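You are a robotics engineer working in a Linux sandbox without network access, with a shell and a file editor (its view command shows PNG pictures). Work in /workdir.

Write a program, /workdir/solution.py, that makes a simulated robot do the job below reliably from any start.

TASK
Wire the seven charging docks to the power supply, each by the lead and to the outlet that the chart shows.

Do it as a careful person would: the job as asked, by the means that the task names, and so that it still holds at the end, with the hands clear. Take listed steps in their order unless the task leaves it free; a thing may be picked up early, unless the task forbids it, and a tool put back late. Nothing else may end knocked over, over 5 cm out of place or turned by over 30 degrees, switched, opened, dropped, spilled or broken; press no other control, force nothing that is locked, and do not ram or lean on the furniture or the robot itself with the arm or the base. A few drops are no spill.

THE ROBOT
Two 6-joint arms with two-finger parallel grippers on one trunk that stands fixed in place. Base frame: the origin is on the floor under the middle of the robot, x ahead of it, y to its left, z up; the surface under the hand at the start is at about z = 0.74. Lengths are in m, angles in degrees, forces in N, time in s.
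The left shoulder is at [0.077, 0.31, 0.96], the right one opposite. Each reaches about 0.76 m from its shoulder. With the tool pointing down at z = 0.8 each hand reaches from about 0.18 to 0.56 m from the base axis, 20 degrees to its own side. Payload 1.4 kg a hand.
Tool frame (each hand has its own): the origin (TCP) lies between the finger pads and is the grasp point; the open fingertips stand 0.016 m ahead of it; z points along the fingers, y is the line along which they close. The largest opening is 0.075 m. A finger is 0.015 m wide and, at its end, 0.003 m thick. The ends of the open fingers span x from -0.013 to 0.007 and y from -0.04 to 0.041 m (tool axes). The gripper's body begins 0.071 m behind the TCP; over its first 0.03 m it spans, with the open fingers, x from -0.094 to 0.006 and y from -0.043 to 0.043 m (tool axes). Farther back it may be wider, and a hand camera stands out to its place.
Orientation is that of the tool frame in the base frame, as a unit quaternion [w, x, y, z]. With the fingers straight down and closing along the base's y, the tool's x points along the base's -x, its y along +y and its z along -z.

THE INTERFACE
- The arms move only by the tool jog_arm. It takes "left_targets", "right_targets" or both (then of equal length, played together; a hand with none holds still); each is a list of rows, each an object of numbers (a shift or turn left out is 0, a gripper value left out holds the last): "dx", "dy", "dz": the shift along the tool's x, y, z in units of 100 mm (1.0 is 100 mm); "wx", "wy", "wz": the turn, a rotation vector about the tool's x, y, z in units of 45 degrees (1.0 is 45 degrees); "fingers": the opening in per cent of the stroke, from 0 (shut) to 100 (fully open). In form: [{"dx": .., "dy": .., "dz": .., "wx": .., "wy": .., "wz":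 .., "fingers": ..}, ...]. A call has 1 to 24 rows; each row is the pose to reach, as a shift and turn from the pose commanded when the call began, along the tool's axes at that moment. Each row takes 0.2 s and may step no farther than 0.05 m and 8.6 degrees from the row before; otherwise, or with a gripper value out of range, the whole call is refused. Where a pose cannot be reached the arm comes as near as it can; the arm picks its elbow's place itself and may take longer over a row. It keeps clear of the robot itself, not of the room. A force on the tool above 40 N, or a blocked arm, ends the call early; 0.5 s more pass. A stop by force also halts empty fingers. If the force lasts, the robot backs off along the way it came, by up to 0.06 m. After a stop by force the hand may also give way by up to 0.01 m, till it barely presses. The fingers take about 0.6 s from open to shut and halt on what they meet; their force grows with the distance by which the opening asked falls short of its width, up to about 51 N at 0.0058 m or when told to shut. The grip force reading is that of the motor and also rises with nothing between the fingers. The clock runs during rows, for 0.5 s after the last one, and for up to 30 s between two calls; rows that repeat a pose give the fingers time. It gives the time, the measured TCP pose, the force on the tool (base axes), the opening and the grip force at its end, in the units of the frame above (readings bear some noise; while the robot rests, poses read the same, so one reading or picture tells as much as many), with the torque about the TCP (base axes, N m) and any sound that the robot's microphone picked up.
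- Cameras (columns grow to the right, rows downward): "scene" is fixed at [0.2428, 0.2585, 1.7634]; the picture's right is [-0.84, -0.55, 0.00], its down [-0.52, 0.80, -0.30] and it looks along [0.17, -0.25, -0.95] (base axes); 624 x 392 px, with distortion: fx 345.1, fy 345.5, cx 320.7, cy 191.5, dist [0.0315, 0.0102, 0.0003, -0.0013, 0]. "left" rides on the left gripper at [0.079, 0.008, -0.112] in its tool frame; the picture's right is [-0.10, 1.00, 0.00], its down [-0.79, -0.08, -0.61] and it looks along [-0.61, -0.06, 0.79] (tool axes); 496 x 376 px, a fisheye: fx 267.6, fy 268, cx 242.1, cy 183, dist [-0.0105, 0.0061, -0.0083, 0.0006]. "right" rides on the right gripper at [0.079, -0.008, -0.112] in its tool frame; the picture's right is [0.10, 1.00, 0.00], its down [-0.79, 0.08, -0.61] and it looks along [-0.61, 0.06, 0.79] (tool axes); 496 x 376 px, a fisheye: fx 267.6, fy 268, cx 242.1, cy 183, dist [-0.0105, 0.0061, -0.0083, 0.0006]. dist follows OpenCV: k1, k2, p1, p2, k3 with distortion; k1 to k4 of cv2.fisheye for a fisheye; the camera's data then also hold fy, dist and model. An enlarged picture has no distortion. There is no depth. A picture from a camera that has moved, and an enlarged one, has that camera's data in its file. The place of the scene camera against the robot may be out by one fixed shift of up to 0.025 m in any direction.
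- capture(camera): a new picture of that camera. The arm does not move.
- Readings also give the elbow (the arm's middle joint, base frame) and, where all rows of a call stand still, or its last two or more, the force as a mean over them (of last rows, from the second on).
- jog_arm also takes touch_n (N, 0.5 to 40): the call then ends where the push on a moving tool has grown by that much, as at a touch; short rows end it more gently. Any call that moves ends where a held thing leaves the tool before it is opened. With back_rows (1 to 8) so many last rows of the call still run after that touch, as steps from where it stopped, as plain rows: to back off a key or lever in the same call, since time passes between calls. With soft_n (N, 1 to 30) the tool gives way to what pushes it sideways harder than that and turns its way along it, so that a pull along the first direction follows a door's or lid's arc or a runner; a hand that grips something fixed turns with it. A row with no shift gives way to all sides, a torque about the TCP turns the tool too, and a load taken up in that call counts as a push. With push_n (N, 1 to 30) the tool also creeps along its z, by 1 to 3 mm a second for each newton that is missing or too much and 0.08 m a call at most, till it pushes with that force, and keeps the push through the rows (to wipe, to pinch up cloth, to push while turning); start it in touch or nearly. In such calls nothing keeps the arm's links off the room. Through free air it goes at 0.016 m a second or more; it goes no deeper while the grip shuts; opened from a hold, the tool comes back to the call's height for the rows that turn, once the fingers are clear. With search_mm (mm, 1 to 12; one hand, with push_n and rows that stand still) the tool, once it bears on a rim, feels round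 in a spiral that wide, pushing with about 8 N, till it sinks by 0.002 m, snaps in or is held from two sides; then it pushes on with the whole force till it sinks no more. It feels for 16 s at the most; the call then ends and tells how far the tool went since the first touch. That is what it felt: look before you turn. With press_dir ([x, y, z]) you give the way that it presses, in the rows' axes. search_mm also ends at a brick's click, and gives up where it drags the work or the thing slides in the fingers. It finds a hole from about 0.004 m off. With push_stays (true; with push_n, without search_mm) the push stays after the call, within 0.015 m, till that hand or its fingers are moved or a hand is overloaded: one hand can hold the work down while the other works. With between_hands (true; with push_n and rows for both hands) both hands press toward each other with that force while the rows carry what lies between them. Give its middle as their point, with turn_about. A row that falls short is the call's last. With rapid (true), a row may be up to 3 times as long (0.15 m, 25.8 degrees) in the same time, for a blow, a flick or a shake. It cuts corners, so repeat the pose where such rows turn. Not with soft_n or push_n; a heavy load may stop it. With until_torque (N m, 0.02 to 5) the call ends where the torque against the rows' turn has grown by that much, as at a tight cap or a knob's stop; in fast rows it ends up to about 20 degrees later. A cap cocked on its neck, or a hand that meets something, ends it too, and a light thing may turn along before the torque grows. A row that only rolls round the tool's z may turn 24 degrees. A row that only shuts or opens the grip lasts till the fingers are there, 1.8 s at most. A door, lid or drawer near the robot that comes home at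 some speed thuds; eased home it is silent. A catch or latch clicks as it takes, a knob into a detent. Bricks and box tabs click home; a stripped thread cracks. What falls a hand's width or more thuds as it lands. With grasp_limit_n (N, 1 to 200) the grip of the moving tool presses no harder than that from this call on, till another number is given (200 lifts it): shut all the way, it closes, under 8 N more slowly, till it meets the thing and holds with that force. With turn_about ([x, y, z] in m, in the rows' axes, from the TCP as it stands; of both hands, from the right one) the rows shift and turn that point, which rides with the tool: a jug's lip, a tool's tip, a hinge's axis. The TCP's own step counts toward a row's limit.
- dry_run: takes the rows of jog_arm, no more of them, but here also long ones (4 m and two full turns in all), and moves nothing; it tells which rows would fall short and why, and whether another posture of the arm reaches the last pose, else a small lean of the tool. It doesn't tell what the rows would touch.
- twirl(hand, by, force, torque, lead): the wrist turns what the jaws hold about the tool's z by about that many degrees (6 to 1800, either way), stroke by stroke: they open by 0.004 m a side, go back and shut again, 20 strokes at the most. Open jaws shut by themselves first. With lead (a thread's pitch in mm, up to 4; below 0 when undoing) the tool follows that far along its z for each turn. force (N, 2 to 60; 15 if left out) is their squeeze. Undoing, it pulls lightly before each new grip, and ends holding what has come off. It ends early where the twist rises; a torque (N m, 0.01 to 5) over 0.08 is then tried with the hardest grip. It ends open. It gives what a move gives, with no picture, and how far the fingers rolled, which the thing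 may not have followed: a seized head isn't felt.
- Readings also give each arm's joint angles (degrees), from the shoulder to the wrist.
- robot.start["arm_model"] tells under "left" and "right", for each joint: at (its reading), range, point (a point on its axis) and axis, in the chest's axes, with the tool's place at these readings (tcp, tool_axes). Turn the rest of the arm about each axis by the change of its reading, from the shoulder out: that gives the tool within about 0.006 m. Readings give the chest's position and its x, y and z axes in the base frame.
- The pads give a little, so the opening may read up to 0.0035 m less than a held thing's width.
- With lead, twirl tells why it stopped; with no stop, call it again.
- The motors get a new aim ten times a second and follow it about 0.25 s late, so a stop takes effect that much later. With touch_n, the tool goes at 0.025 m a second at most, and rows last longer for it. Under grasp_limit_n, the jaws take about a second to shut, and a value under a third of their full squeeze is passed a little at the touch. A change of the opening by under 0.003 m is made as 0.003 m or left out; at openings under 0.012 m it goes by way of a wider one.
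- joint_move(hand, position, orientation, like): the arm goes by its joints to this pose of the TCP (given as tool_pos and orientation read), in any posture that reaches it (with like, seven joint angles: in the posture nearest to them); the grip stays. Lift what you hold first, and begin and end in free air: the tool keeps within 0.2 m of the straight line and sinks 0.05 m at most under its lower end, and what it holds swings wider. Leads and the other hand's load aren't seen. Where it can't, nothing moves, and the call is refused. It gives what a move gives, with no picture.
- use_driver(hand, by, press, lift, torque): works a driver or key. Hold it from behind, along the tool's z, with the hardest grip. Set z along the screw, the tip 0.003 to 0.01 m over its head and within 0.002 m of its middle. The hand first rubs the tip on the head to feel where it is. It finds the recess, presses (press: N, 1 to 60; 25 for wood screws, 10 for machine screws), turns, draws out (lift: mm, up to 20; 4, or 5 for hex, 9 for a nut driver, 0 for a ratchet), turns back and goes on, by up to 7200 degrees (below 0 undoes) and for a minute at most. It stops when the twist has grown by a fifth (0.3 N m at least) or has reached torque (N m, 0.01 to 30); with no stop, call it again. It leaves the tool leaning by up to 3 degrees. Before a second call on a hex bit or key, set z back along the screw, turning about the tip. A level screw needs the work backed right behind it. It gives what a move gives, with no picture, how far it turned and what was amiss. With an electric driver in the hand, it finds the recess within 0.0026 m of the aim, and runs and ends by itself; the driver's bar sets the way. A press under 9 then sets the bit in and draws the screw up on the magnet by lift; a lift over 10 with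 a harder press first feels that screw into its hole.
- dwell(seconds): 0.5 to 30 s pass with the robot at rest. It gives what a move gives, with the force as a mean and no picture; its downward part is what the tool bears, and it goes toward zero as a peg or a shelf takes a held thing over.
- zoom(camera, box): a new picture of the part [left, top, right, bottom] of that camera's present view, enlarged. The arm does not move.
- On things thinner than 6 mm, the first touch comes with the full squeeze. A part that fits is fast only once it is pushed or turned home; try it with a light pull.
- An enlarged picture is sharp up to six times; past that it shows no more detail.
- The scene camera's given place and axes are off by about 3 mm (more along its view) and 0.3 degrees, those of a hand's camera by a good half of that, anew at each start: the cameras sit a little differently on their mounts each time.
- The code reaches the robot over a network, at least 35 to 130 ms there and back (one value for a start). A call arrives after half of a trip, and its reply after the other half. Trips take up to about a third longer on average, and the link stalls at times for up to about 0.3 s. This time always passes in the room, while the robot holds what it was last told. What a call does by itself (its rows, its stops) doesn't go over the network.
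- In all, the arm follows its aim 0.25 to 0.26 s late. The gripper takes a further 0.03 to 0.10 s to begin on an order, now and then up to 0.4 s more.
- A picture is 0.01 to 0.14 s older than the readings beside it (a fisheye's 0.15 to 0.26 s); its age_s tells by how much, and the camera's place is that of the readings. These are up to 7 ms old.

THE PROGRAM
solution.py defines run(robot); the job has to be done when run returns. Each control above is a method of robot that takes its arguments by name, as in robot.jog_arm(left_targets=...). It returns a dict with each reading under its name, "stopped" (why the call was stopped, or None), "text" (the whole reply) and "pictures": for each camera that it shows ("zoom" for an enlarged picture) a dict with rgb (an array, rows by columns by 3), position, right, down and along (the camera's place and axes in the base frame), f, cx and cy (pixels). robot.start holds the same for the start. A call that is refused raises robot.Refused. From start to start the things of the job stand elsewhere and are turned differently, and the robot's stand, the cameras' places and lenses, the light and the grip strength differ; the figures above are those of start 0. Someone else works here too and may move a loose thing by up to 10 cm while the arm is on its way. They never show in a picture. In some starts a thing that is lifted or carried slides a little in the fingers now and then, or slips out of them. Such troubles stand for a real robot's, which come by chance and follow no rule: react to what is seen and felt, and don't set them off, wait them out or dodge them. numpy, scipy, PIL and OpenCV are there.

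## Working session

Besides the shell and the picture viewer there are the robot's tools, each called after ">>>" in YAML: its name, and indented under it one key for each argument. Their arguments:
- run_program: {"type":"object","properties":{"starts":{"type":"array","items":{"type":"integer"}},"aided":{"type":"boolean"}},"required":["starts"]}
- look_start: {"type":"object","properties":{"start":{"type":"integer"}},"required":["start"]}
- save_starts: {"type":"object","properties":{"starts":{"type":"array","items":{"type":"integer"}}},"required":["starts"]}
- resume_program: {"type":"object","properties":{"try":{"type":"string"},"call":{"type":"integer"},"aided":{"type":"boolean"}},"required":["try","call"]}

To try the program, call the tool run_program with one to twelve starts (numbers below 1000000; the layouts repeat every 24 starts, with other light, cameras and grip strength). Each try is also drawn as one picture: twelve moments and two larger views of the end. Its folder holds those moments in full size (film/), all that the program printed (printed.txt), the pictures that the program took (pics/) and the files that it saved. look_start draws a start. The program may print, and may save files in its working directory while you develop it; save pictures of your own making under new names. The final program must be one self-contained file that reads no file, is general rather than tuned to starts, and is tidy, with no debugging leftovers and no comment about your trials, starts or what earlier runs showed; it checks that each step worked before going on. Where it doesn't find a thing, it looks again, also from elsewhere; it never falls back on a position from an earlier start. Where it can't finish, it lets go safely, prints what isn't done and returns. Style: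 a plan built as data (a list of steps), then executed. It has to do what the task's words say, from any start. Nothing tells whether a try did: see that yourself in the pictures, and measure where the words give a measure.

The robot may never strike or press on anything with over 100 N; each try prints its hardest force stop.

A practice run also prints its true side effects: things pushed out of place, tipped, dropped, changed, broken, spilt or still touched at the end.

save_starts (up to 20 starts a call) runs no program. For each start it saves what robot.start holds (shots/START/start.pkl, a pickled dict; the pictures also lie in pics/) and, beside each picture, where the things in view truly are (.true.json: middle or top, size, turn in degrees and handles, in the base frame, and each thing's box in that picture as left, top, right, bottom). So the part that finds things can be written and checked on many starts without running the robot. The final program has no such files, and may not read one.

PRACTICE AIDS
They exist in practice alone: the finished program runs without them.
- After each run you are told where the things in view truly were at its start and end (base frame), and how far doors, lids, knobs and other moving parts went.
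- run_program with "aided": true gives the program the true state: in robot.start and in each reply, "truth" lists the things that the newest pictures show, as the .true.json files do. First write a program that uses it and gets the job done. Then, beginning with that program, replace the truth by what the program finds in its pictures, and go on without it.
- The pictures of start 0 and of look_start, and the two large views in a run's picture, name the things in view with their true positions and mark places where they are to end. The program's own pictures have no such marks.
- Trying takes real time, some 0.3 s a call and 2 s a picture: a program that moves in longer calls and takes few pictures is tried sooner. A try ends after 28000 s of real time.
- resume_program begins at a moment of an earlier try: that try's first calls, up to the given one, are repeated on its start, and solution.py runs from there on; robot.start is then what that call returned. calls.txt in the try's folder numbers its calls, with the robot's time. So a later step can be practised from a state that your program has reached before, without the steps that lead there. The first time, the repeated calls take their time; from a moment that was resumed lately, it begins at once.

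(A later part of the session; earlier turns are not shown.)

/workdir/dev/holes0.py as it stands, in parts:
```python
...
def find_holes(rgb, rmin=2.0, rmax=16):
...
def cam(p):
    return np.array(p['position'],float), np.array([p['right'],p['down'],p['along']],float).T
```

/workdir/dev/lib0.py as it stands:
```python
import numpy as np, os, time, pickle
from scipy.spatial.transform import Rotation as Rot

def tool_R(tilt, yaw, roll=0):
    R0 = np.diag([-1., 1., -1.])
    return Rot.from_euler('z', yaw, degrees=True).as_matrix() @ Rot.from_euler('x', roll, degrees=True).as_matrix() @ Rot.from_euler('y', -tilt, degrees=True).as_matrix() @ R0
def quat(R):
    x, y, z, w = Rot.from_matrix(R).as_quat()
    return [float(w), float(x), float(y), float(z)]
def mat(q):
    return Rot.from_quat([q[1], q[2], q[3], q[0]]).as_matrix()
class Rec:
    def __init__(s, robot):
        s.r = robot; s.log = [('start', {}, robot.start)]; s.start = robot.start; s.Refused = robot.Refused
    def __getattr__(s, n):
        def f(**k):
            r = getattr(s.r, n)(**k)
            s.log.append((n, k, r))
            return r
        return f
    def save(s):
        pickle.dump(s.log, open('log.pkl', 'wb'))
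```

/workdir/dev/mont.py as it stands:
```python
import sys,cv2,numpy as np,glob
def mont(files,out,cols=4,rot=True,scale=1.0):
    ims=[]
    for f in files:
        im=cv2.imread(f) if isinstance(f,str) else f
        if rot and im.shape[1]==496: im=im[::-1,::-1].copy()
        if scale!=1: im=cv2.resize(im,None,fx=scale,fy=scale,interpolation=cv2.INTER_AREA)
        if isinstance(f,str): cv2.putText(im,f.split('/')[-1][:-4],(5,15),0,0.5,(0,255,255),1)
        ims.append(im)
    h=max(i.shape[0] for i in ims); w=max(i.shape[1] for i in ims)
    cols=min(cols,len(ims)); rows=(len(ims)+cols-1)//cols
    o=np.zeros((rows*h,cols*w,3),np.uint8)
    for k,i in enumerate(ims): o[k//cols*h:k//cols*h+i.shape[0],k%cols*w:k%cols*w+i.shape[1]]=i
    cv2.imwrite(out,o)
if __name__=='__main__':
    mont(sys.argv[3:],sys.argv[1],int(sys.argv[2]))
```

View /workdir/runs/004_start16/pics/054_scene.png

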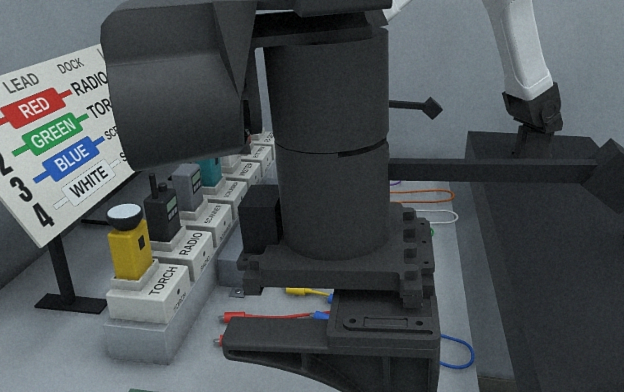

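```bash
cd /workdir; cat > dev/t1.py <<'EOF'
import sys; sys.path.insert(0,'/workdir/dev')
from holes0 import *; from mont import mont; import pickle
from scipy.optimize import least_squares
from scipy.spatial.transform import Rotation as Rot
np.set_printoptions(suppress=True,precision=4,linewidth=150)
log=pickle.load(open('runs/004_start16/log.pkl','rb'))
Z=[r['pictures']['zoom'] for n,k,r in log if n=='zoom']
obs=[]
for k,p in enumerate(Z):
    H=find_holes(p['rgb']); c,R=cam(p)
    for h in H:
        if h[5]<0.6 or h[2]>8: continue
        d=R@[(h[0]-p['cx'])/p['f'],(h[1]-p['cy'])/p['f'],1]
        a=c+d*(0.48-c[0])/d[0]; b=c+d*(0.555-c[0])/d[0]
        if a[2]<0.79: i=int(round((-0.012-a[1])/0.0368+0*k)); e=(-0.012-a[1])/0.0368-i
        else: i=7+int(round((0.138-b[1])/0.085)); e=(0.138-b[1])/0.085-i+7
        if abs(e)>0.35: print('?',k,i,e)
        obs.append((k,i,h[0],h[1],h[2]))
X0=np.array([[0.48,-0.012-0.0368*i,0.76] for i in range(7)]+[[0.555,0.138-0.085*i,0.815] for i in range(7)])
def res(x):
    X=x[:42].reshape(14,3); D=x[42:].reshape(-1,6); r=[]
    for k,i,u,v,_ in obs:
        p=Z[k]; c,R=cam(p); R=Rot.from_rotvec(D[k,3:]).as_matrix()@R
        q=(X[i]-c-D[k,:3])@R
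        r+=[(q[0]/q[2]*p['f']+p['cx']-u)/0.2,(q[1]/q[2]*p['f']+p['cy']-v)/0.2]
    m=D.mean(0)
    return np.r_[r,((D-m)/([0.003]*3+[0.02]*3)).ravel(),m/([0.005]*3+[0.05]*3),(X-X0).ravel()/0.1]
s=least_squares(res,np.r_[X0.ravel(),np.zeros(6*len(Z))],loss='soft_l1')
X=s.x[:42].reshape(14,3); print(X); print(np.linalg.norm(np.diff(X,axis=0),axis=1))
D=s.x[42:].reshape(-1,6); print(np.c_[D[:,:3]*1000,np.degrees(D[:,3:])].round(1)); print(np.abs(s.fun[:2*len(obs)]).mean()*.2,np.abs(s.fun[:2*len(obs)]).max()*.2)
ey=X[0]-X[6]; ey/=np.linalg.norm(ey); ez=np.array([0,0,1.])-ey*ey[2]; ex=np.cross(ey,ez)
print((X-X[3])@np.array([ex,ey,ez]).T)
print([round(r*np.linalg.norm(X[i]-cam(Z[k])[0])/Z[k]['f']*1000,2) for k,i,u,v,r in obs if abs(u-240)<50])
EOF
python3 dev/t1.py
```

```text
? 8 6 0.3650833220666625
[[ 0.4946 -0.0012  0.7642]
 [ 0.4947 -0.0409  0.7636]
 [ 0.4946 -0.0806  0.7632]
 [ 0.4944 -0.1203  0.7629]
 [ 0.4943 -0.1601  0.7624]
 [ 0.4942 -0.1998  0.762 ]
 [ 0.4943 -0.2396  0.7615]
 [ 0.5685  0.1459  0.8206]
 [ 0.5683  0.0572  0.8196]
 [ 0.5685 -0.0319  0.8186]
 [ 0.5689 -0.1212  0.8176]
 [ 0.5687 -0.2105  0.8166]
 [ 0.5689 -0.3001  0.8154]
 [ 0.5524 -0.3825  0.8204]]
[0.0397 0.0398 0.0397 0.0398 0.0397 0.0398 0.397  0.0888 0.089  0.0893 0.0894 0.0895 0.0842]
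[[-0.5 -1.  -0.9  1.7 -1.7 -0.4]
 [-0.3  0.  -0.2  2.  -1.3 -0.2]
 [-0.8  0.5  0.3  2.  -0.9 -0.2]
 [-0.1  0.2 -0.   2.  -0.6 -0.3]
 [ 0.7 -0.3 -1.1  1.7 -0.7 -0.9]
 [-1.   0.4 -0.6  1.8 -0.7  0.1]
 [-0.8  0.3  0.8  1.9 -1.  -0.1]
 [-0.9  0.5  0.9  1.7 -1.4  0.1]
 [ 0.6  0.7  0.1  1.5 -1.  -0.4]
 [-1.2 -1.2 -0.5  2.  -1.2 -0.3]
 [-0.7  0.  -0.   1.8 -0.9 -0.5]]
0.024169873238035072 0.11709485355922311
[[ 0.0001  0.1191 -0.0001]
 [ 0.0002  0.0795 -0.0002]
 [ 0.0002  0.0397 -0.0001]
 [ 0.      0.      0.    ]
 [ 0.     -0.0398 -0.    ]
 [-0.     -0.0795 -0.    ]
 [ 0.0001 -0.1192 -0.0001]
 [ 0.0737  0.267   0.0547]
 [ 0.0737  0.1782  0.0547]
 [ 0.074   0.0892  0.0547]
 [ 0.0745 -0.0001  0.0547]
 [ 0.0744 -0.0895  0.0548]
 [ 0.0748 -0.179   0.0546]
 [ 0.0584 -0.2614  0.0604]]
[np.float64(2.8), np.float64(3.05), np.float64(2.97), np.float64(2.97), np.float64(2.95), np.float64(2.94), np.float64(2.93), np.float64(2.9), np.float64(3.04), np.float64(2.84), np.float64(3.1), np.float64(3.11), np.float64(3.09), np.float64(2.97), np.float64(2.99), np.float64(2.97), np.float64(2.87), np.float64(3.05)]
```

```bash
cd /workdir; cat >> dev/lib0.py <<'EOF'

J = [0, 1, 3, 4, 5, 6]
def pose(R, p):
    T = np.eye(4); T[:3, :3] = R; T[:3, 3] = p; return T
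def ortho(R):
    u, _, v = np.linalg.svd(R); return u @ v
class Kin:
    def __init__(s, start, hand):
        m = start['arm_model'][hand]
        s.at = np.radians(np.array(m['at'])[J]); s.lim = np.radians(np.array(m['range'])[J])
        c = np.array([0, 0, 0.96])
        s.pt = np.array(m['point'])[J] + c
        s.ax = np.array(m['axis'])[J]; s.ax /= np.linalg.norm(s.ax, axis=1)[:, None]
        s.T0 = pose(ortho(np.array(m['tool_axes']).T), np.array(m['tcp']) + c)
    def fk(s, q, jac=False):
        T = np.eye(4); A = []; P = []
        Rs = Rot.from_rotvec(s.ax * (q - s.at)[:, None]).as_matrix()
        for R, a, p in zip(Rs, s.ax, s.pt):
            A.append(T[:3, :3] @ a); P.append(T[:3, :3] @ p + T[:3, 3])
            T = T @ pose(R, p - R @ p)
        T = T @ s.T0
        if not jac: return T
        A = np.array(A)
        return T, np.vstack([np.cross(A, T[:3, 3] - np.array(P)).T, A.T])
    def ik(s, T, q):
        q = np.array(q, float)
        for _ in range(40):
            F, Jm = s.fk(q, True)
            e = np.r_[T[:3, 3] - F[:3, 3], Rot.from_matrix(T[:3, :3] @ F[:3, :3].T).as_rotvec()]
            if np.abs(e).max() < 1e-7: break
            d = np.linalg.solve(Jm.T @ Jm + 1e-6 * np.eye(6), Jm.T @ e)
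            q = np.clip(q + d * min(1, 0.4 / np.abs(d).max()), s.lim[:, 0], s.lim[:, 1])
        return q, np.abs(e).max()
def rpose(r, h): return pose(mat(r[h + '_orientation']), r[h + '_tool_pos'])
def rq(r, h): return np.radians(np.array(r[h + '_joint angles'])[J])
def row(T0, T, **k):
    D = np.linalg.inv(T0) @ T
    d = D[:3, 3] * 10; w = Rot.from_matrix(D[:3, :3]).as_rotvec() / (np.pi / 4)
    return dict(dx=float(d[0]), dy=float(d[1]), dz=float(d[2]), wx=float(w[0]), wy=float(w[1]), wz=float(w[2]), **k)
EOF
cat > dev/t2.py <<'EOF'
import sys; sys.path.insert(0,'/workdir/dev')
from lib0 import *
np.set_printoptions(suppress=True,precision=2,linewidth=150)
log=pickle.load(open('runs/004_start16/log.pkl','rb'))
K=Kin(log[0][2],'right')
for n,k,r in log:
    if n=='joint_move' and k['hand']=='right': Tc=pose(mat(k['orientation']),k['position'])
    if n=='jog_arm' and 'right_targets' in k:
        T=rpose(r,'right'); F=K.fk(rq(r,'right'))
        print((F[:3,3]-T[:3,3])*1000, np.degrees(Rot.from_matrix(F[:3,:3]@T[:3,:3].T).as_rotvec()), np.degrees(K.ik(Tc,rq(r,'right'))[0]-K.ik(T,rq(r,'right'))[0]), r['right_mean force'])
# reach map
for h in ['left','right']:
  K=Kin(log[0][2],h)
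  for name,x,z,tilt in [('supply',0.475,0.775,30),('dock',0.55,0.83,30),('near',0.33,0.76,30)]:
    for y in np.arange(-0.4,0.41,0.1):
        q,e=K.ik(pose(tool_R(tilt,0),[x,y,z]),K.at)
        print(h,name,round(y,2),np.degrees(q).round(0),'ok' if e<1e-4 else 'FAIL')
  break
EOF
python3 dev/t2.py
cat > solution.py <<'EOF'
import sys; sys.path.insert(0,'/workdir/dev')
from lib0 import *
np.set_printoptions(suppress=True,precision=2,linewidth=150)
def run(robot):
    robot = Rec(robot); h='right'
    K=Kin(robot.start,h)
    robot.joint_move(hand='left', position=[0.28,0.42,1.0], orientation=quat(tool_R(0,0)))
    Tc=pose(tool_R(30,0),[0.42,-0.15,0.82])
    r=robot.joint_move(hand=h, position=list(Tc[:3,3]), orientation=quat(Tc[:3,:3]))
    r=robot.jog_arm(right_targets=[dict()]*2)
    q0=K.ik(Tc,rq(r,h))[0]
    for sg in [np.array([1,1,1,1,1,1.]),np.array([1,-1,1,-1,1,-1.])]:
      for d in [0,0,0.3,0.6,0.9,1.2,1.5,1.8,2.1,2.2,2.3,2.4,2.4,2.4,2.1,1.8,1.5,1.2,0.9,0.6,0.3,0,-0.3,-0.6,-0.9,-0.9,2.4,2.4,0]:
        T=K.fk(q0+np.radians(d)*sg)
        r=robot.jog_arm(right_targets=[row(Tc,T)]); Tc=T
        p=robot.zoom(camera='right', box=[110, 40, 370, 300])
        print(d, r['time_s'], np.degrees(K.ik(rpose(r,h),q0)[0]-q0)*sg, r['right_wrist_force'], r['right_wrist_torque'])
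    robot.save()
EOF
```

```text
[0.24 0.23 0.21] [ 0.03 -0.07 -0.05] [ 0.36  0.38  0.94 -1.05  0.82  0.63] [1.16, -0.58, 2.3]
[0.44 0.23 0.41] [ 0.09 -0.02 -0.02] [ 0.03  0.75 -0.93  0.69  0.84  0.6 ] [-4.71, -2.97, -0.48]
[ 0.38 -0.19 -0.2 ] [-0.08  0.03 -0.05] [-0.04  1.03 -1.    0.77  1.01  0.58] [-4.78, -4.67, -0.29]
[ 0.44 -0.23 -0.3 ] [ 0.06 -0.06 -0.04] [-0.07  1.11 -0.83  0.61  0.02 -0.41] [-4.61, -5.34, -0.44]
[0.04 0.41 0.34] [ 0.05 -0.05  0.06] [ 0.21  1.3  -0.9   0.48 -0.53 -0.6 ] [-7.13, -9.49, -1.17]
[ 0.28 -0.1   0.02] [0.06 0.02 0.06] [-0.32 -1.62  0.93 -1.08  0.71  0.57] [3.8, 5.79, -1.25]
[ 0.01  0.21 -0.2 ] [-0.01  0.04  0.02] [ 0.03 -1.27  0.9  -1.11 -0.41 -0.46] [4.07, 3.99, -1.65]
[-0.12 -0.24 -0.1 ] [ 0.03  0.08 -0.04] [-0.04 -1.11  0.65 -0.79 -0.49 -0.49] [4.88, 1.88, -1.58]
[ 0.41 -0.2   0.18] [-0.06 -0.05 -0.02] [-0.32  0.69 -0.8   0.55 -0.55 -0.48] [-5.47, -0.29, -1.24]
[0.12 0.06 0.18] [ 0.03 -0.07 -0.01] [-0.09  0.95 -1.03  0.72  0.86  0.52] [-5.97, -3.68, -1.68]
[ 0.1   0.12 -0.34] [-0.05  0.02 -0.01] [ 0.08  1.27 -0.88  0.19  0.87 -0.51] [-4.74, -3.55, -1.03]
[-0.22 -0.4  -0.24] [0.03 0.05 0.03] [-0.23  0.26  0.53  0.23 -0.75 -0.57] [-0.38, 0.31, 0.67]
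left supply -0.4 [ 62.  75.  33.  58. 113.  59.] FAIL
left supply -0.3 [ 58.  74.  36.  53. 114.  55.] FAIL
left supply -0.2 [ 54.  91.   2.  68. 114.  50.] FAIL
left supply -0.1 [ 47.  70.  42.  46. 112.  43.] ok
left supply -0.0 [ 39.  51.  81.  24. 108.  35.] ok
left supply 0.1 [ 28.  40. 102.  11. 104.  25.] ok
left supply 0.2 [ 15.  33. 114.   3.  98.  13.] ok
left supply 0.3 [  0.  31. 118.   0.  90.   0.] ok
left supply 0.4 [-15.  33. 114.   3.  83. -13.] ok
left dock -0.4 [ 57.  72.  31.  61. 111.  54.] FAIL
left dock -0.3 [ 53.  72.  31.  59. 112.  50.] FAIL
left dock -0.2 [ 48.  71.  32.  56. 112.  44.] FAIL
left dock -0.1 [ 42.  68.  36.  52. 110.  38.] FAIL
left dock -0.0 [ 34.  62.  46.  46. 106.  30.] ok
left dock 0.1 [ 24.  47.  75.  30. 102.  21.] ok
left dock 0.2 [13. 40. 88. 23. 96. 11.] ok
left dock 0.3 [ 0. 37. 92. 21. 90.  0.] ok
left dock 0.4 [-13.  40.  88.  23.  84. -11.] ok
left near -0.4 [ 72.  92.   2.  77. 117.  70.] FAIL
left near -0.3 [ 69.  92.   2.  75. 118.  67.] FAIL
left near -0.2 [ 66.  79.  27.  60. 117.  63.] ok
left near -0.1 [ 61.  50.  85.  29. 116.  57.] ok
left near -0.0 [ 53.  35. 114.  12. 114.  49.] ok
left near 0.1 [ 42.  24. 135.  -2. 109.  38.] ok
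left near 0.2 [ 24.  16. 150. -13. 102.  21.] ok
left near 0.3 [  0.  13. 155. -18.  90.   0.] ok
left near 0.4 [-24.  16. 150. -13.  78. -21.] ok
```

>>> run_program:
  starts: [16]

```text
start 16: the program crashed; ended at 28 s after 56 calls; force stops 0; side effects: none; picture: runs/005_start16/film.png
truly, at the start (base frame, m): red lead middle [0.399, 0.104, 0.744]; red plug middle [0.505, 0.149, 0.747], turned 102.0 degrees; red plug middle [0.515, 0.104, 0.747], turned 102.0 degrees; blue lead middle [0.274, 0.101, 0.743]; blue plug middle [0.39, 0.087, 0.747], turned 72.0 degrees; blue plug middle [0.376, 0.045, 0.747], turned 74.0 degrees; yellow lead middle [0.327, 0.012, 0.743]; yellow plug middle [0.443, 0.027, 0.747], turned 88.0 degrees; yellow plug middle [0.44, -0.018, 0.747], turned 86.0 degrees; green lead middle [0.313, -0.165, 0.743]; green plug middle [0.41, -0.1, 0.747], turned 113.0 degrees; green plug middle [0.428, -0.142, 0.747], turned 113.0 degrees; white lead middle [0.267, -0.24, 0.743]; white plug middle [0.373, -0.189, 0.747], turned 105.0 degrees; white plug middle [0.384, -0.233, 0.747], turned 105.0 degrees; orange lead middle [0.265, -0.334, 0.743]
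truly, at the end (base frame, m): red lead middle [0.399, 0.104, 0.744]; red plug middle [0.505, 0.149, 0.747], turned 102.0 degrees; red plug middle [0.515, 0.104, 0.747], turned 102.0 degrees; blue lead middle [0.274, 0.101, 0.743]; blue plug middle [0.39, 0.087, 0.747], turned 72.0 degrees; blue plug middle [0.376, 0.045, 0.747], turned 74.0 degrees; yellow lead middle [0.327, 0.012, 0.743]; yellow plug middle [0.443, 0.027, 0.747], turned 88.0 degrees; yellow plug middle [0.44, -0.018, 0.747], turned 86.0 degrees; green lead middle [0.313, -0.165, 0.743]; green plug middle [0.41, -0.1, 0.747], turned 113.0 degrees; green plug middle [0.428, -0.142, 0.747], turned 113.0 degrees; white lead middle [0.267, -0.24, 0.743]; white plug middle [0.373, -0.189, 0.747], turned 105.0 degrees; white plug middle [0.384, -0.233, 0.747], turned 105.0 degrees; orange lead middle [0.265, -0.334, 0.743]
0.6 7.4 [ 0.24 -0.35 -0.12  0.55 -0.06  0.14] [0.6, -1.4, 3.3] [0.07, 0.0, 0.07]
0.9 8.3 [ 0.5  -0.12  0.04  0.64  0.13  0.42] [0.3, -0.7, 3.0] [0.05, 0.0, 0.06]
1.2 9.3 [0.75 0.2  0.23 0.76 0.36 0.68] [0.2, -1.3, 2.5] [0.08, -0.02, 0.11]
1.5 10.3 [0.99 0.4  0.71 0.9  0.75 0.93] [-0.2, -0.2, 2.3] [0.07, -0.01, 0.08]
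1.8 11.2 [1.39 0.77 1.03 1.34 1.16 1.26] [0.1, -1.9, 2.1] [0.09, 0.0, 0.11]
2.1 12.1 [1.71 1.39 1.02 1.77 1.36 1.67] [0.6, -0.8, 2.1] [0.06, -0.06, 0.08]
2.2 13.0 [1.75 1.38 1.83 1.56 1.48 1.76] [0.6, -1.3, 2.3] [0.05, 0.0, 0.07]
2.3 13.9 [1.9  1.38 1.92 1.59 1.45 1.7 ] [1.1, -0.2, 3.0] [0.06, 0.04, 0.06]
2.4 14.8 [1.89 1.45 2.07 1.64 1.48 1.83] [1.5, -0.5, 1.8] [0.07, 0.04, 0.07]
2.4 15.7 [1.93 1.52 2.02 1.78 1.55 1.88] [0.6, -0.6, 2.4] [0.04, 0.03, 0.14]
2.4 16.6 [1.94 1.52 2.05 1.76 1.55 1.88] [-0.1, -1.9, 2.3] [0.04, 0.02, 0.06]
2.1 17.5 [1.92 1.51 2.06 1.75 1.55 1.87] [-1.3, -1.4, 0.2] [0.1, -0.08, 0.05]
1.8 18.4 [1.91 1.53 2.01 1.78 1.54 1.86] [-1.4, -0.7, -0.1] [0.03, 0.0, 0.0]
1.5 19.3 [1.77 1.44 2.08 1.68 1.58 1.93] [-2.3, 0.0, 0.1] [0.01, -0.06, -0.01]
1.2 20.2 [1.6  1.5  1.97 1.65 1.41 1.79] [-1.5, -0.7, -1.0] [-0.03, 0.05, -0.07]
0.9 21.1 [1.43 1.42 1.89 1.56 1.44 1.58] [-2.2, 0.1, -1.8] [-0.05, 0.05, -0.06]
0.6 22.1 [1.06 1.45 1.49 1.55 1.27 1.08] [-2.4, 0.2, -3.0] [-0.05, 0.06, -0.07]
0.3 23.0 [0.85 1.46 1.31 0.95 1.02 0.82] [0.0, 1.3, -2.7] [-0.07, 0.05, -0.04]
0 23.9 [0.44 1.42 0.86 0.82 0.58 0.43] [-0.4, 1.4, -3.2] [-0.02, 0.02, -0.05]
-0.3 24.8 [0.16 0.84 0.67 0.58 0.31 0.33] [-1.4, 1.3, -2.3] [-0.04, 0.05, -0.08]
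-0.6 25.7 [-0.18  0.32  0.28  0.38 -0.1   0.08] [-0.4, 0.3, -3.2] [-0.02, 0.06, -0.08]
-0.9 26.6 [-0.4   0.23 -0.15  0.08 -0.16 -0.34] [-0.8, 0.4, -3.1] [-0.05, 0.05, -0.06]
-0.9 27.5 [-0.4   0.2  -0.12 -0.04 -0.14 -0.48] [-1.0, 0.5, -3.0] [-0.05, 0.04, -0.08]
Traceback (most recent call last):
  File "solution.py", line 15, in run
    r=robot.jog_arm(right_targets=[row(Tc,T)]); Tc=T
  File "/workdir/dev/lib0.py", line 17, in f
    r = getattr(s.r, n)(**k)
Refused: row 1 steps farther than a row can; nothing moved
```

```bash
cd /workdir; cat > solution.py <<'EOF'
import sys; sys.path.insert(0,'/workdir/dev')
from lib0 import *
np.set_printoptions(suppress=True,precision=2,linewidth=150)
def run(robot):
    robot = Rec(robot); h='right'
    try:
        K=Kin(robot.start,h)
        def go(h, p, t, y):
            robot.joint_move(hand=h, position=p, orientation=quat(tool_R(t, y)))
            r = robot.jog_arm(**{h+'_targets': [dict()]*2})
            return r
        go('left',[0.36,0.06,0.93],45,-90)
        go('right',[0.36,-0.09,0.88],0,0)
        robot.jog_arm(right_targets=[dict(fingers=20)]*2)
        robot.zoom(camera='left', box=[170, 70, 320, 220])
        robot.zoom(camera='left', box=[205, 95, 280, 170])
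        go('left',[0.30,0.3,1.0],0,0)
        robot.jog_arm(right_targets=[dict(fingers=100)]*2)
        go('right',[0.40,-0.115,0.80],30,-20)
        robot.zoom(camera='right', box=[170, 10, 320, 160])
        go('right',[0.40,-0.10,0.78],10,-40)
        robot.zoom(camera='right', box=[170, 40, 320, 190])
        Tc=pose(tool_R(30,0),[0.44,-0.15,0.80])
        r=robot.joint_move(hand=h, position=list(Tc[:3,3]), orientation=quat(Tc[:3,:3]))
        r=robot.jog_arm(right_targets=[dict()]*2)
        q0=K.ik(Tc,rq(r,h))[0]; T0=Tc.copy()
        sg=np.array([1,1,-1,1,1,1.])
        for name,prof in [('oneway',[-2,-2.5,-1.8,-1.1,-0.4,0.3,0.7]),('fast',[-2,-2.5,-1,0.7]),('dither',[-1.8,1.6,-1.4,1.2,-1,0.8,-0.6,0.4,0])]:
          for d in [0,0,0,0.1,0.2,0.3,0.3]:
            rows=[]; 
            for a in prof:
                T=K.fk(q0+np.radians(a*sg+d)); rows.append(row(Tc,T))
            r=robot.jog_arm(right_targets=rows); Tc=T
            p=robot.zoom(camera='right', box=[110, 40, 370, 300])
            print(name,d, r['time_s'], np.degrees(K.ik(rpose(r,h),q0)[0]-q0)-d, (r['right_tool_pos']-K.fk(q0+np.radians(d))[:3,3])*1000)
    finally:
        robot.save()
EOF
```

```text
(no output)
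```

>>> run_program:
  starts: [16]

```text
start 16: the program ran to its end; ended at 60 s after 60 calls; force stops 0; side effects: none; picture: runs/006_start16/film.png
truly, at the start (base frame, m): red lead middle [0.399, 0.104, 0.744]; red plug middle [0.505, 0.149, 0.747], turned 102.0 degrees; red plug middle [0.515, 0.104, 0.747], turned 102.0 degrees; blue lead middle [0.274, 0.101, 0.743]; blue plug middle [0.39, 0.087, 0.747], turned 72.0 degrees; blue plug middle [0.376, 0.045, 0.747], turned 74.0 degrees; yellow lead middle [0.327, 0.012, 0.743]; yellow plug middle [0.443, 0.027, 0.747], turned 88.0 degrees; yellow plug middle [0.44, -0.018, 0.747], turned 86.0 degrees; green lead middle [0.313, -0.165, 0.743]; green plug middle [0.41, -0.1, 0.747], turned 113.0 degrees; green plug middle [0.428, -0.142, 0.747], turned 113.0 degrees; white lead middle [0.267, -0.24, 0.743]; white plug middle [0.373, -0.189, 0.747], turned 105.0 degrees; white plug middle [0.384, -0.233, 0.747], turned 105.0 degrees; orange lead middle [0.265, -0.334, 0.743]
truly, at the end (base frame, m): red lead middle [0.399, 0.104, 0.744]; red plug middle [0.505, 0.149, 0.747], turned 102.0 degrees; red plug middle [0.515, 0.104, 0.747], turned 102.0 degrees; blue lead middle [0.274, 0.101, 0.743]; blue plug middle [0.39, 0.087, 0.747], turned 72.0 degrees; blue plug middle [0.376, 0.045, 0.747], turned 74.0 degrees; yellow lead middle [0.327, 0.012, 0.743]; yellow plug middle [0.443, 0.027, 0.747], turned 88.0 degrees; yellow plug middle [0.44, -0.018, 0.747], turned 86.0 degrees; green lead middle [0.313, -0.165, 0.743]; green plug middle [0.41, -0.1, 0.747], turned 113.0 degrees; green plug middle [0.428, -0.142, 0.747], turned 113.0 degrees; white lead middle [0.267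, -0.24, 0.743]; white plug middle [0.373, -0.189, 0.747], turned 105.0 degrees; white plug middle [0.384, -0.233, 0.747], turned 105.0 degrees; orange lead middle [0.265, -0.334, 0.743]
oneway 0 18.7 [ 0.17 -0.31  0.18 -0.07 -0.14 -0.05] [-0.7  1.4  1.3]
oneway 0 20.8 [ 0.37 -0.12 -0.16 -0.04 -0.06  0.24] [0.4 3.5 1.6]
oneway 0 22.9 [ 0.33 -0.24  0.05 -0.19 -0.22  0.1 ] [-0.1  3.3  1.6]
oneway 0.1 25.0 [ 0.05 -0.34  0.18 -0.36 -0.3  -0.4 ] [0.61 1.3  1.84]
oneway 0.2 27.1 [ 0.23 -0.22  0.09 -0.26 -0.26 -0.09] [0.13 2.6  1.38]
oneway 0.3 29.2 [ 0.25 -0.47  0.38 -0.26 -0.19 -0.07] [-1.06  2.    1.71]
oneway 0.3 31.4 [ 0.32 -0.27  0.17 -0.26 -0.21  0.24] [-0.46  3.1   1.31]
fast 0 32.9 [ 0.43 -0.4   0.25 -0.59 -0.51 -0.23] [-0.1  4.8  2.2]
fast 0 34.4 [ 0.18 -0.47  0.05 -0.12 -0.3  -0.27] [0.5 2.4 3. ]
fast 0 35.9 [ 0.56 -0.42  0.59 -0.5  -0.37 -0.1 ] [-2.7  4.2  0.6]
fast 0.1 37.4 [ 0.36 -0.45  0.59 -0.66 -0.29 -0.21] [-1.39  2.9   1.04]
fast 0.2 38.9 [ 0.11 -0.52  0.67 -0.44 -0.67 -0.33] [-2.27  1.7   0.78]
fast 0.3 40.4 [ 0.38 -0.76  0.63 -0.43 -0.38 -0.27] [-1.86  3.1   2.61]
fast 0.3 41.9 [ 0.32 -0.62  0.87 -0.64 -0.29 -0.1 ] [-2.66  2.1   0.91]
dither 0 44.4 [-0.02 -0.27  0.48 -0.   -0.06  0.14] [-2.3 -0.9 -0.4]
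dither 0 46.9 [-0.07 -0.27  0.39  0.05 -0.14 -0.14] [-1.9 -1.1 -0.1]
dither 0 49.4 [-0.06 -0.26  0.4  -0.08 -0.12 -0.27] [-1.5 -1.   0. ]
dither 0.1 51.9 [-0.08 -0.38  0.33 -0.21 -0.26 -0.16] [-0.39 -0.1   1.24]
dither 0.2 54.5 [-0.15 -0.42  0.17 -0.02 -0.33 -0.2 ] [ 0.13 -0.2   1.98]
dither 0.3 57.0 [-0.22 -0.48  0.06 -0.15 -0.41 -0.27] [1.54 0.1  3.01]
dither 0.3 59.5 [-0.   -0.5   0.3  -0.28 -0.21 -0.1 ] [0.24 0.7  2.31]
```

```bash
cd /workdir; python3 dev/mont.py v/a.png 4 $(ls runs/006_start16/pics/*zoom.png | head -4); python3 -c "
import pickle,sys,numpy as np
log=pickle.load(open('runs/006_start16/log.pkl','rb'))
for n,k,r in log[:22]:
    if n=='zoom': print({a:b for a,b in r['pictures']['zoom'].items() if a!='rgb'})
"
```

```text
{'position': array([0.3682, 0.1955, 0.9512]), 'right': array([ 0.9967, -0.0649,  0.0483]), 'down': array([-0.0572, -0.1428,  0.9881]), 'along': array([-0.0573, -0.9876, -0.1461]), 'f': 805.4, 'cx': 237.5, 'cy': 377.1, 'age_s': 0.248}
{'position': array([0.3682, 0.1955, 0.9512]), 'right': array([ 0.9967, -0.0649,  0.0482]), 'down': array([-0.0572, -0.1428,  0.9881]), 'along': array([-0.0573, -0.9876, -0.1461]), 'f': 1680.7, 'cx': 245.3, 'cy': 577.6, 'age_s': 0.245}
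{'position': array([ 0.2794, -0.0829,  0.855 ]), 'right': array([ 0.2525,  0.9658, -0.0589]), 'down': array([ 0.4054, -0.0504,  0.9128]), 'along': array([ 0.8786, -0.2544, -0.4043]), 'f': 708.7, 'cx': 237.7, 'cy': 556.8, 'age_s': 0.223}
{'position': array([ 0.3159, -0.0456,  0.8779]), 'right': array([ 0.5523,  0.8335, -0.0149]), 'down': array([ 0.5586, -0.3567,  0.7488]), 'along': array([ 0.6188, -0.4219, -0.6626]), 'f': 771.5, 'cx': 237.7, 'cy': 473.9, 'age_s': 0.223}
{'position': array([ 0.3132, -0.1582,  0.858 ]), 'right': array([-0.088 ,  0.9949, -0.0482]), 'down': array([0.3759, 0.078 , 0.9234]), 'along': array([ 0.9225,  0.0632, -0.3808]), 'f': 415.7, 'cx': 252.7, 'cy': 277.2, 'age_s': 0.233}
```

View /workdir/v/a.png

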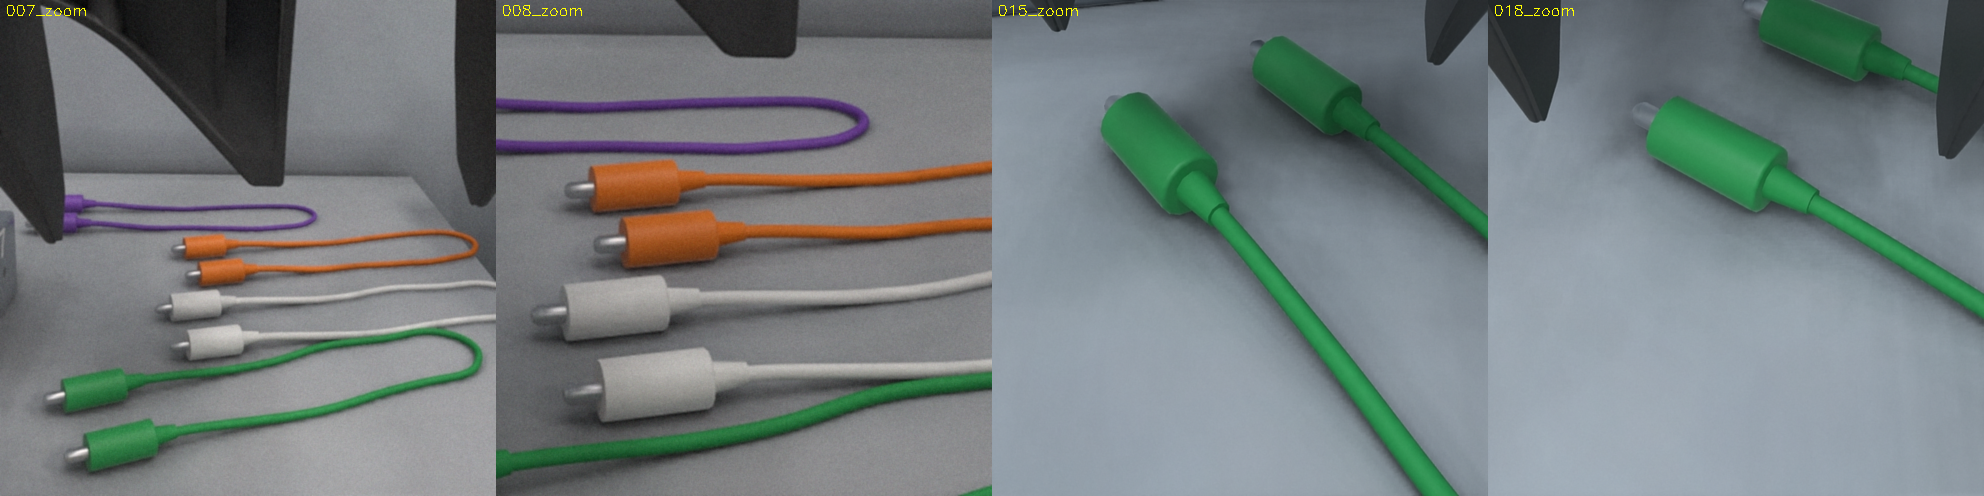

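```bash
cd /workdir; cat > dev/t3.py <<'EOF'
import sys; sys.path.insert(0,'/workdir/dev')
from lib0 import *; import json,glob
from holes0 import cam
np.set_printoptions(suppress=True,precision=2,linewidth=170)
log=pickle.load(open('runs/006_start16/log.pkl','rb'))
st=log[0][2]; K=Kin(st,'right')
def cp(p): c,R=cam(p); return pose(ortho(R),c)
X=np.linalg.inv(K.T0)@cp(st['pictures']['right']); print(X[:3]*[1,1,1,1000])
Tc=pose(tool_R(30,0),[0.42,-0.15,0.82]); q0=K.ik(Tc,K.at)[0]
fs=sorted(glob.glob('runs/005_start16/pics/*zoom.json'))
prev=None
for d,f in zip([0,0,0.3,0.6,0.9,1.2,1.5,1.8,2.1,2.2,2.3,2.4,2.4,2.4,2.1,1.8,1.5,1.2,0.9,0.6,0.3,0,-0.3,-0.6,-0.9,-0.9],fs):
    q=np.degrees(K.ik(cp(json.load(open(f)))@np.linalg.inv(X),q0)[0]-q0)
    print(d,q,d-q)
# stiffness
log=pickle.load(open('runs/004_start16/log.pkl','rb'))
A=[];B=[]
for n,k,r in log:
    if n=='joint_move' and k['hand']=='right': Tc=pose(mat(k['orientation']),k['position'])
    if n=='jog_arm' and 'right_targets' in k:
        q=rq(r,'right'); e=K.ik(Tc,q)[0]-K.ik(rpose(r,'right'),q)[0]
        tau=K.fk(q,True)[1].T@np.r_[r['right_mean force'],r['right_wrist_torque']]
        A.append(e);B.append(tau); print(np.degrees(e),tau)
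EOF
python3 dev/t3.py
```

```text
[[   0.1    -0.79   -0.61   80.18]
 [   1.      0.08    0.06   -8.47]
 [   0.     -0.61    0.79 -111.62]]
0 [-0.   -0.75 -0.44  0.62 -0.53 -0.46] [ 0.    0.75  0.44 -0.62  0.53  0.46]
0 [-0.   -0.74 -0.45  0.63 -0.53 -0.46] [ 0.    0.74  0.45 -0.63  0.53  0.46]
0.3 [ 0.11 -0.73 -0.42  0.65 -0.52 -0.45] [ 0.19  1.03  0.72 -0.35  0.82  0.75]
0.6 [ 0.25 -0.49 -0.04  0.62 -0.04  0.07] [ 0.35  1.09  0.64 -0.02  0.64  0.53]
0.9 [ 0.48 -0.22  0.17  0.65  0.09  0.33] [0.42 1.12 0.73 0.25 0.81 0.57]
1.2 [0.84 0.1  0.38 0.84 0.49 0.71] [0.36 1.1  0.82 0.36 0.71 0.49]
1.5 [1.01 0.29 0.78 0.94 0.81 0.95] [0.49 1.21 0.72 0.56 0.69 0.55]
1.8 [1.42 0.72 1.08 1.58 1.1  1.32] [0.38 1.08 0.72 0.22 0.7  0.48]
2.1 [1.71 1.36 1.11 1.77 1.42 1.67] [0.39 0.74 0.99 0.33 0.68 0.43]
2.2 [1.75 1.35 1.77 1.73 1.48 1.76] [0.45 0.85 0.43 0.47 0.72 0.44]
2.3 [1.9  1.31 1.99 1.73 1.48 1.77] [0.4  0.99 0.31 0.57 0.82 0.53]
2.4 [1.9  1.34 2.11 1.76 1.53 1.88] [0.5  1.06 0.29 0.64 0.87 0.52]
2.4 [1.91 1.35 2.14 1.76 1.54 1.9 ] [0.49 1.05 0.26 0.64 0.86 0.5 ]
2.4 [1.92 1.36 2.15 1.75 1.54 1.9 ] [0.48 1.04 0.25 0.65 0.86 0.5 ]
2.1 [1.91 1.36 2.12 1.78 1.54 1.86] [ 0.19  0.74 -0.02  0.32  0.56  0.24]
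1.8 [1.9  1.35 2.13 1.75 1.53 1.86] [-0.1   0.45 -0.33  0.05  0.27 -0.06]
1.5 [1.75 1.36 2.12 1.75 1.52 1.88] [-0.25  0.14 -0.62 -0.25 -0.02 -0.38]
1.2 [1.65 1.38 1.98 1.75 1.46 1.72] [-0.45 -0.18 -0.78 -0.55 -0.26 -0.52]
0.9 [1.42 1.32 1.85 1.74 1.42 1.54] [-0.52 -0.42 -0.95 -0.84 -0.52 -0.64]
0.6 [1.08 1.36 1.38 1.6  1.36 1.05] [-0.48 -0.76 -0.78 -1.   -0.76 -0.45]
0.3 [0.82 1.33 1.35 1.01 0.96 0.74] [-0.52 -1.03 -1.05 -0.71 -0.66 -0.44]
0 [0.41 1.3  0.82 0.92 0.47 0.36] [-0.41 -1.3  -0.82 -0.92 -0.47 -0.36]
-0.3 [0.13 0.74 0.57 0.69 0.3  0.33] [-0.43 -1.04 -0.87 -0.99 -0.6  -0.63]
-0.6 [-0.1   0.06  0.32  0.32 -0.06  0.04] [-0.5  -0.66 -0.92 -0.92 -0.54 -0.64]
-0.9 [-0.4   0.06 -0.06  0.11 -0.23 -0.44] [-0.5  -0.96 -0.84 -1.01 -0.67 -0.46]
-0.9 [-0.4   0.05 -0.09  0.09 -0.24 -0.49] [-0.5  -0.95 -0.81 -0.99 -0.66 -0.41]
[ 0.36  0.38  0.94 -1.05  0.82  0.63] [-0.17 -0.78 -0.99 -0.36  0.04 -0.08]
[ 0.03  0.75 -0.93  0.69  0.84  0.6 ] [-0.21  0.67  2.08  1.27  0.05 -0.17]
[-0.04  1.03 -1.    0.77  1.01  0.58] [-0.32  0.69  2.28  1.5   0.1  -0.22]
[-0.07  1.11 -0.83  0.61  0.02 -0.41] [-0.23  0.82  2.25  1.61  0.09 -0.16]
[ 0.21  1.3  -0.9   0.48 -0.53 -0.6 ] [-0.56  1.61  3.35  2.72  0.22 -0.15]
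[-0.32 -1.62  0.93 -1.08  0.71  0.57] [ 0.84 -0.16 -1.82 -1.18 -0.5   0.09]
[ 0.03 -1.27  0.9  -1.11 -0.41 -0.46] [ 0.48 -0.02 -1.57 -0.97 -0.3   0.21]
[-0.04 -1.11  0.65 -0.79 -0.49 -0.49] [ 0.23 -0.02 -1.45 -0.78 -0.16  0.12]
[-0.32  0.69 -0.8   0.55 -0.55 -0.48] [ 0.29  0.69  1.99  1.29 -0.08  0.11]
[-0.09  0.95 -1.03  0.72  0.86  0.52] [-0.02  1.    2.49  1.7  -0.05 -0.28]
[ 0.08  1.27 -0.88  0.19  0.87 -0.51] [-0.21  0.48  1.73  1.44 -0.02 -0.13]
[-0.23  0.26  0.53  0.23 -0.75 -0.57] [ 0.11 -0.22 -0.1   0.05 -0.03  0.07]
```

```bash
cd /workdir; cat > solution.py <<'EOF'
import sys; sys.path.insert(0,'/workdir/dev')
from lib0 import *
np.set_printoptions(suppress=True,precision=2,linewidth=150)
def run(robot):
    robot = Rec(robot)
    rng=np.random.default_rng(1)
    try:
        def go(h, p, t, y, roll=0):
            robot.joint_move(hand=h, position=[float(a) for a in p], orientation=quat(tool_R(t, y, roll)))
            r = robot.jog_arm(**{h+'_targets': [dict()]*2})
            return r
        go('left',[0.28,0.42,1.0],0,0)
        for h,s in [('right',-1),('left',1)]:
            for k in range(24):
                y=s*rng.uniform(-0.02,0.25); x=rng.uniform(0.33,0.43); z=rng.uniform(0.80,0.92)
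                yaw=np.degrees(np.arctan2(-0.05-y,0.35))+rng.uniform(-15,15)
                try: go(h,[x,y,z],rng.uniform(20,42),yaw,rng.uniform(-5,5))
                except robot.Refused as e: print(e); continue
                robot.zoom(camera=h, box=[70, 10, 420, 320])
            robot.zoom(camera=h, box=[0, 0, 496, 376])
            go(h,[0.28,s*0.42,1.0],0,0)
    finally:
        robot.save()
EOF
```

```text
(no output)
```

>>> run_program:
  starts: [0,6,21]

```text
start 0: the program ran to its end; ended at 119 s after 152 calls; force stops 0; side effects: none; picture: runs/007_start0/film.png
truly, at the start (base frame, m): red lead middle [0.388, 0.211, 0.743]; red plug middle [0.491, 0.24, 0.747], turned 111.0 degrees; red plug middle [0.508, 0.196, 0.747], turned 111.0 degrees; blue lead middle [0.257, 0.156, 0.743]; blue plug middle [0.37, 0.186, 0.747], turned 94.0 degrees; blue plug middle [0.373, 0.141, 0.747], turned 94.0 degrees; yellow lead middle [0.337, 0.069, 0.743]; yellow plug middle [0.451, 0.094, 0.747], turned 91.0 degrees; yellow plug middle [0.452, 0.048, 0.747], turned 91.0 degrees; green lead middle [0.311, -0.025, 0.743]; green plug middle [0.423, 0.01, 0.747], turned 96.0 degrees; green plug middle [0.427, -0.036, 0.747], turned 96.0 degrees; white lead middle [0.291, -0.103, 0.743]; white plug middle [0.407, -0.091, 0.747], turned 84.0 degrees; white plug middle [0.403, -0.137, 0.747], turned 84.0 degrees; orange lead middle [0.329, -0.184, 0.743]
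truly, at the end (base frame, m): red lead middle [0.388, 0.211, 0.743]; red plug middle [0.491, 0.24, 0.747], turned 111.0 degrees; red plug middle [0.508, 0.196, 0.747], turned 111.0 degrees; blue lead middle [0.257, 0.156, 0.743]; blue plug middle [0.37, 0.186, 0.748], turned 94.0 degrees; blue plug middle [0.374, 0.14, 0.747], turned 93.0 degrees; yellow lead middle [0.337, 0.069, 0.743]; yellow plug middle [0.451, 0.094, 0.747], turned 91.0 degrees; yellow plug middle [0.452, 0.048, 0.747], turned 91.0 degrees; green lead middle [0.311, -0.025, 0.743]; green plug middle [0.423, 0.01, 0.747], turned 96.0 degrees; green plug middle [0.427, -0.036, 0.747], turned 96.0 degrees; white lead middle [0.291, -0.103, 0.743]; white plug middle [0.407, -0.091, 0.747], turned 84.0 degrees; white plug middle [0.403, -0.137, 0.747], turned 84.0 degrees; orange lead middle [0.329, -0.184, 0.743]

start 6: the program ran to its end; ended at 107 s after 152 calls; force stops 0; side effects: none; picture: runs/007_start6/film.png
truly, at the start (base frame, m): red lead middle [0.417, 0.108, 0.743]; red plug middle [0.497, 0.195, 0.747], turned 124.0 degrees; red plug middle [0.523, 0.156, 0.747], turned 124.0 degrees; blue lead middle [0.287, 0.154, 0.743]; blue plug middle [0.393, 0.103, 0.747], turned 53.0 degrees; blue plug middle [0.365, 0.068, 0.747], turned 55.0 degrees; yellow lead middle [0.286, 0.03, 0.743]; yellow plug middle [0.402, 0.011, 0.747], turned 69.0 degrees; yellow plug middle [0.385, -0.032, 0.747], turned 69.0 degrees; green lead middle [0.351, -0.059, 0.743]; green plug middle [0.466, -0.082, 0.747], turned 68.0 degrees; green plug middle [0.449, -0.124, 0.747], turned 68.0 degrees; white lead middle [0.31, -0.226, 0.743]; white plug middle [0.424,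 -0.198, 0.747], turned 92.0 degrees; white plug middle [0.426, -0.244, 0.747], turned 92.0 degrees; orange lead middle [0.335, -0.32, 0.745]
truly, at the end (base frame, m): red lead middle [0.417, 0.108, 0.743]; red plug middle [0.497, 0.195, 0.747], turned 124.0 degrees; red plug middle [0.523, 0.156, 0.747], turned 124.0 degrees; blue lead middle [0.287, 0.154, 0.743]; blue plug middle [0.393, 0.103, 0.747], turned 53.0 degrees; blue plug middle [0.365, 0.068, 0.747], turned 55.0 degrees; yellow lead middle [0.286, 0.03, 0.743]; yellow plug middle [0.402, 0.011, 0.747], turned 69.0 degrees; yellow plug middle [0.385, -0.032, 0.747], turned 69.0 degrees; green lead middle [0.351, -0.059, 0.743]; green plug middle [0.466, -0.082, 0.747], turned 68.0 degrees; green plug middle [0.449, -0.124, 0.747], turned 68.0 degrees; white lead middle [0.31, -0.226, 0.743]; white plug middle [0.424, -0.198, 0.747], turned 92.0 degrees; white plug middle [0.426, -0.244, 0.747], turned 92.0 degrees; orange lead middle [0.335, -0.32, 0.745]

start 21: the program ran to its end; ended at 121 s after 152 calls; force stops 0; side effects: none; picture: runs/007_start21/film.png
truly, at the start (base frame, m): red lead middle [0.291, 0.261, 0.743]; red plug middle [0.4, 0.304, 0.747], turned 100.0 degrees; red plug middle [0.408, 0.258, 0.747], turned 100.0 degrees; blue lead middle [0.3, 0.182, 0.743]; blue plug middle [0.416, 0.203, 0.747], turned 89.0 degrees; blue plug middle [0.415, 0.157, 0.747], turned 89.0 degrees; yellow lead middle [0.275, 0.058, 0.743]; yellow plug middle [0.389, 0.084, 0.747], turned 92.0 degrees; yellow plug middle [0.391, 0.038, 0.747], turned 92.0 degrees; green lead middle [0.343, -0.012, 0.743]; green plug middle [0.458, 0.009, 0.747], turned 89.0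 degrees; green plug middle [0.458, -0.037, 0.747], turned 89.0 degrees; white lead middle [0.258, -0.13, 0.743]; white plug middle [0.364, -0.08, 0.747], turned 104.0 degrees; white plug middle [0.375, -0.124, 0.747], turned 104.0 degrees; orange lead middle [0.343, -0.156, 0.748]
truly, at the end (base frame, m): red lead middle [0.291, 0.261, 0.743]; red plug middle [0.4, 0.304, 0.747], turned 100.0 degrees; red plug middle [0.408, 0.258, 0.747], turned 100.0 degrees; blue lead middle [0.3, 0.182, 0.743]; blue plug middle [0.416, 0.203, 0.747], turned 89.0 degrees; blue plug middle [0.415, 0.157, 0.747], turned 89.0 degrees; yellow lead middle [0.275, 0.058, 0.743]; yellow plug middle [0.389, 0.084, 0.747], turned 92.0 degrees; yellow plug middle [0.391, 0.038, 0.747], turned 92.0 degrees; green lead middle [0.343, -0.012, 0.743]; green plug middle [0.458, 0.009, 0.747], turned 89.0 degrees; green plug middle [0.458, -0.037, 0.747], turned 89.0 degrees; white lead middle [0.258, -0.13, 0.743]; white plug middle [0.364, -0.08, 0.747], turned 104.0 degrees; white plug middle [0.375, -0.124, 0.747], turned 104.0 degrees; orange lead middle [0.343, -0.156, 0.748]
```

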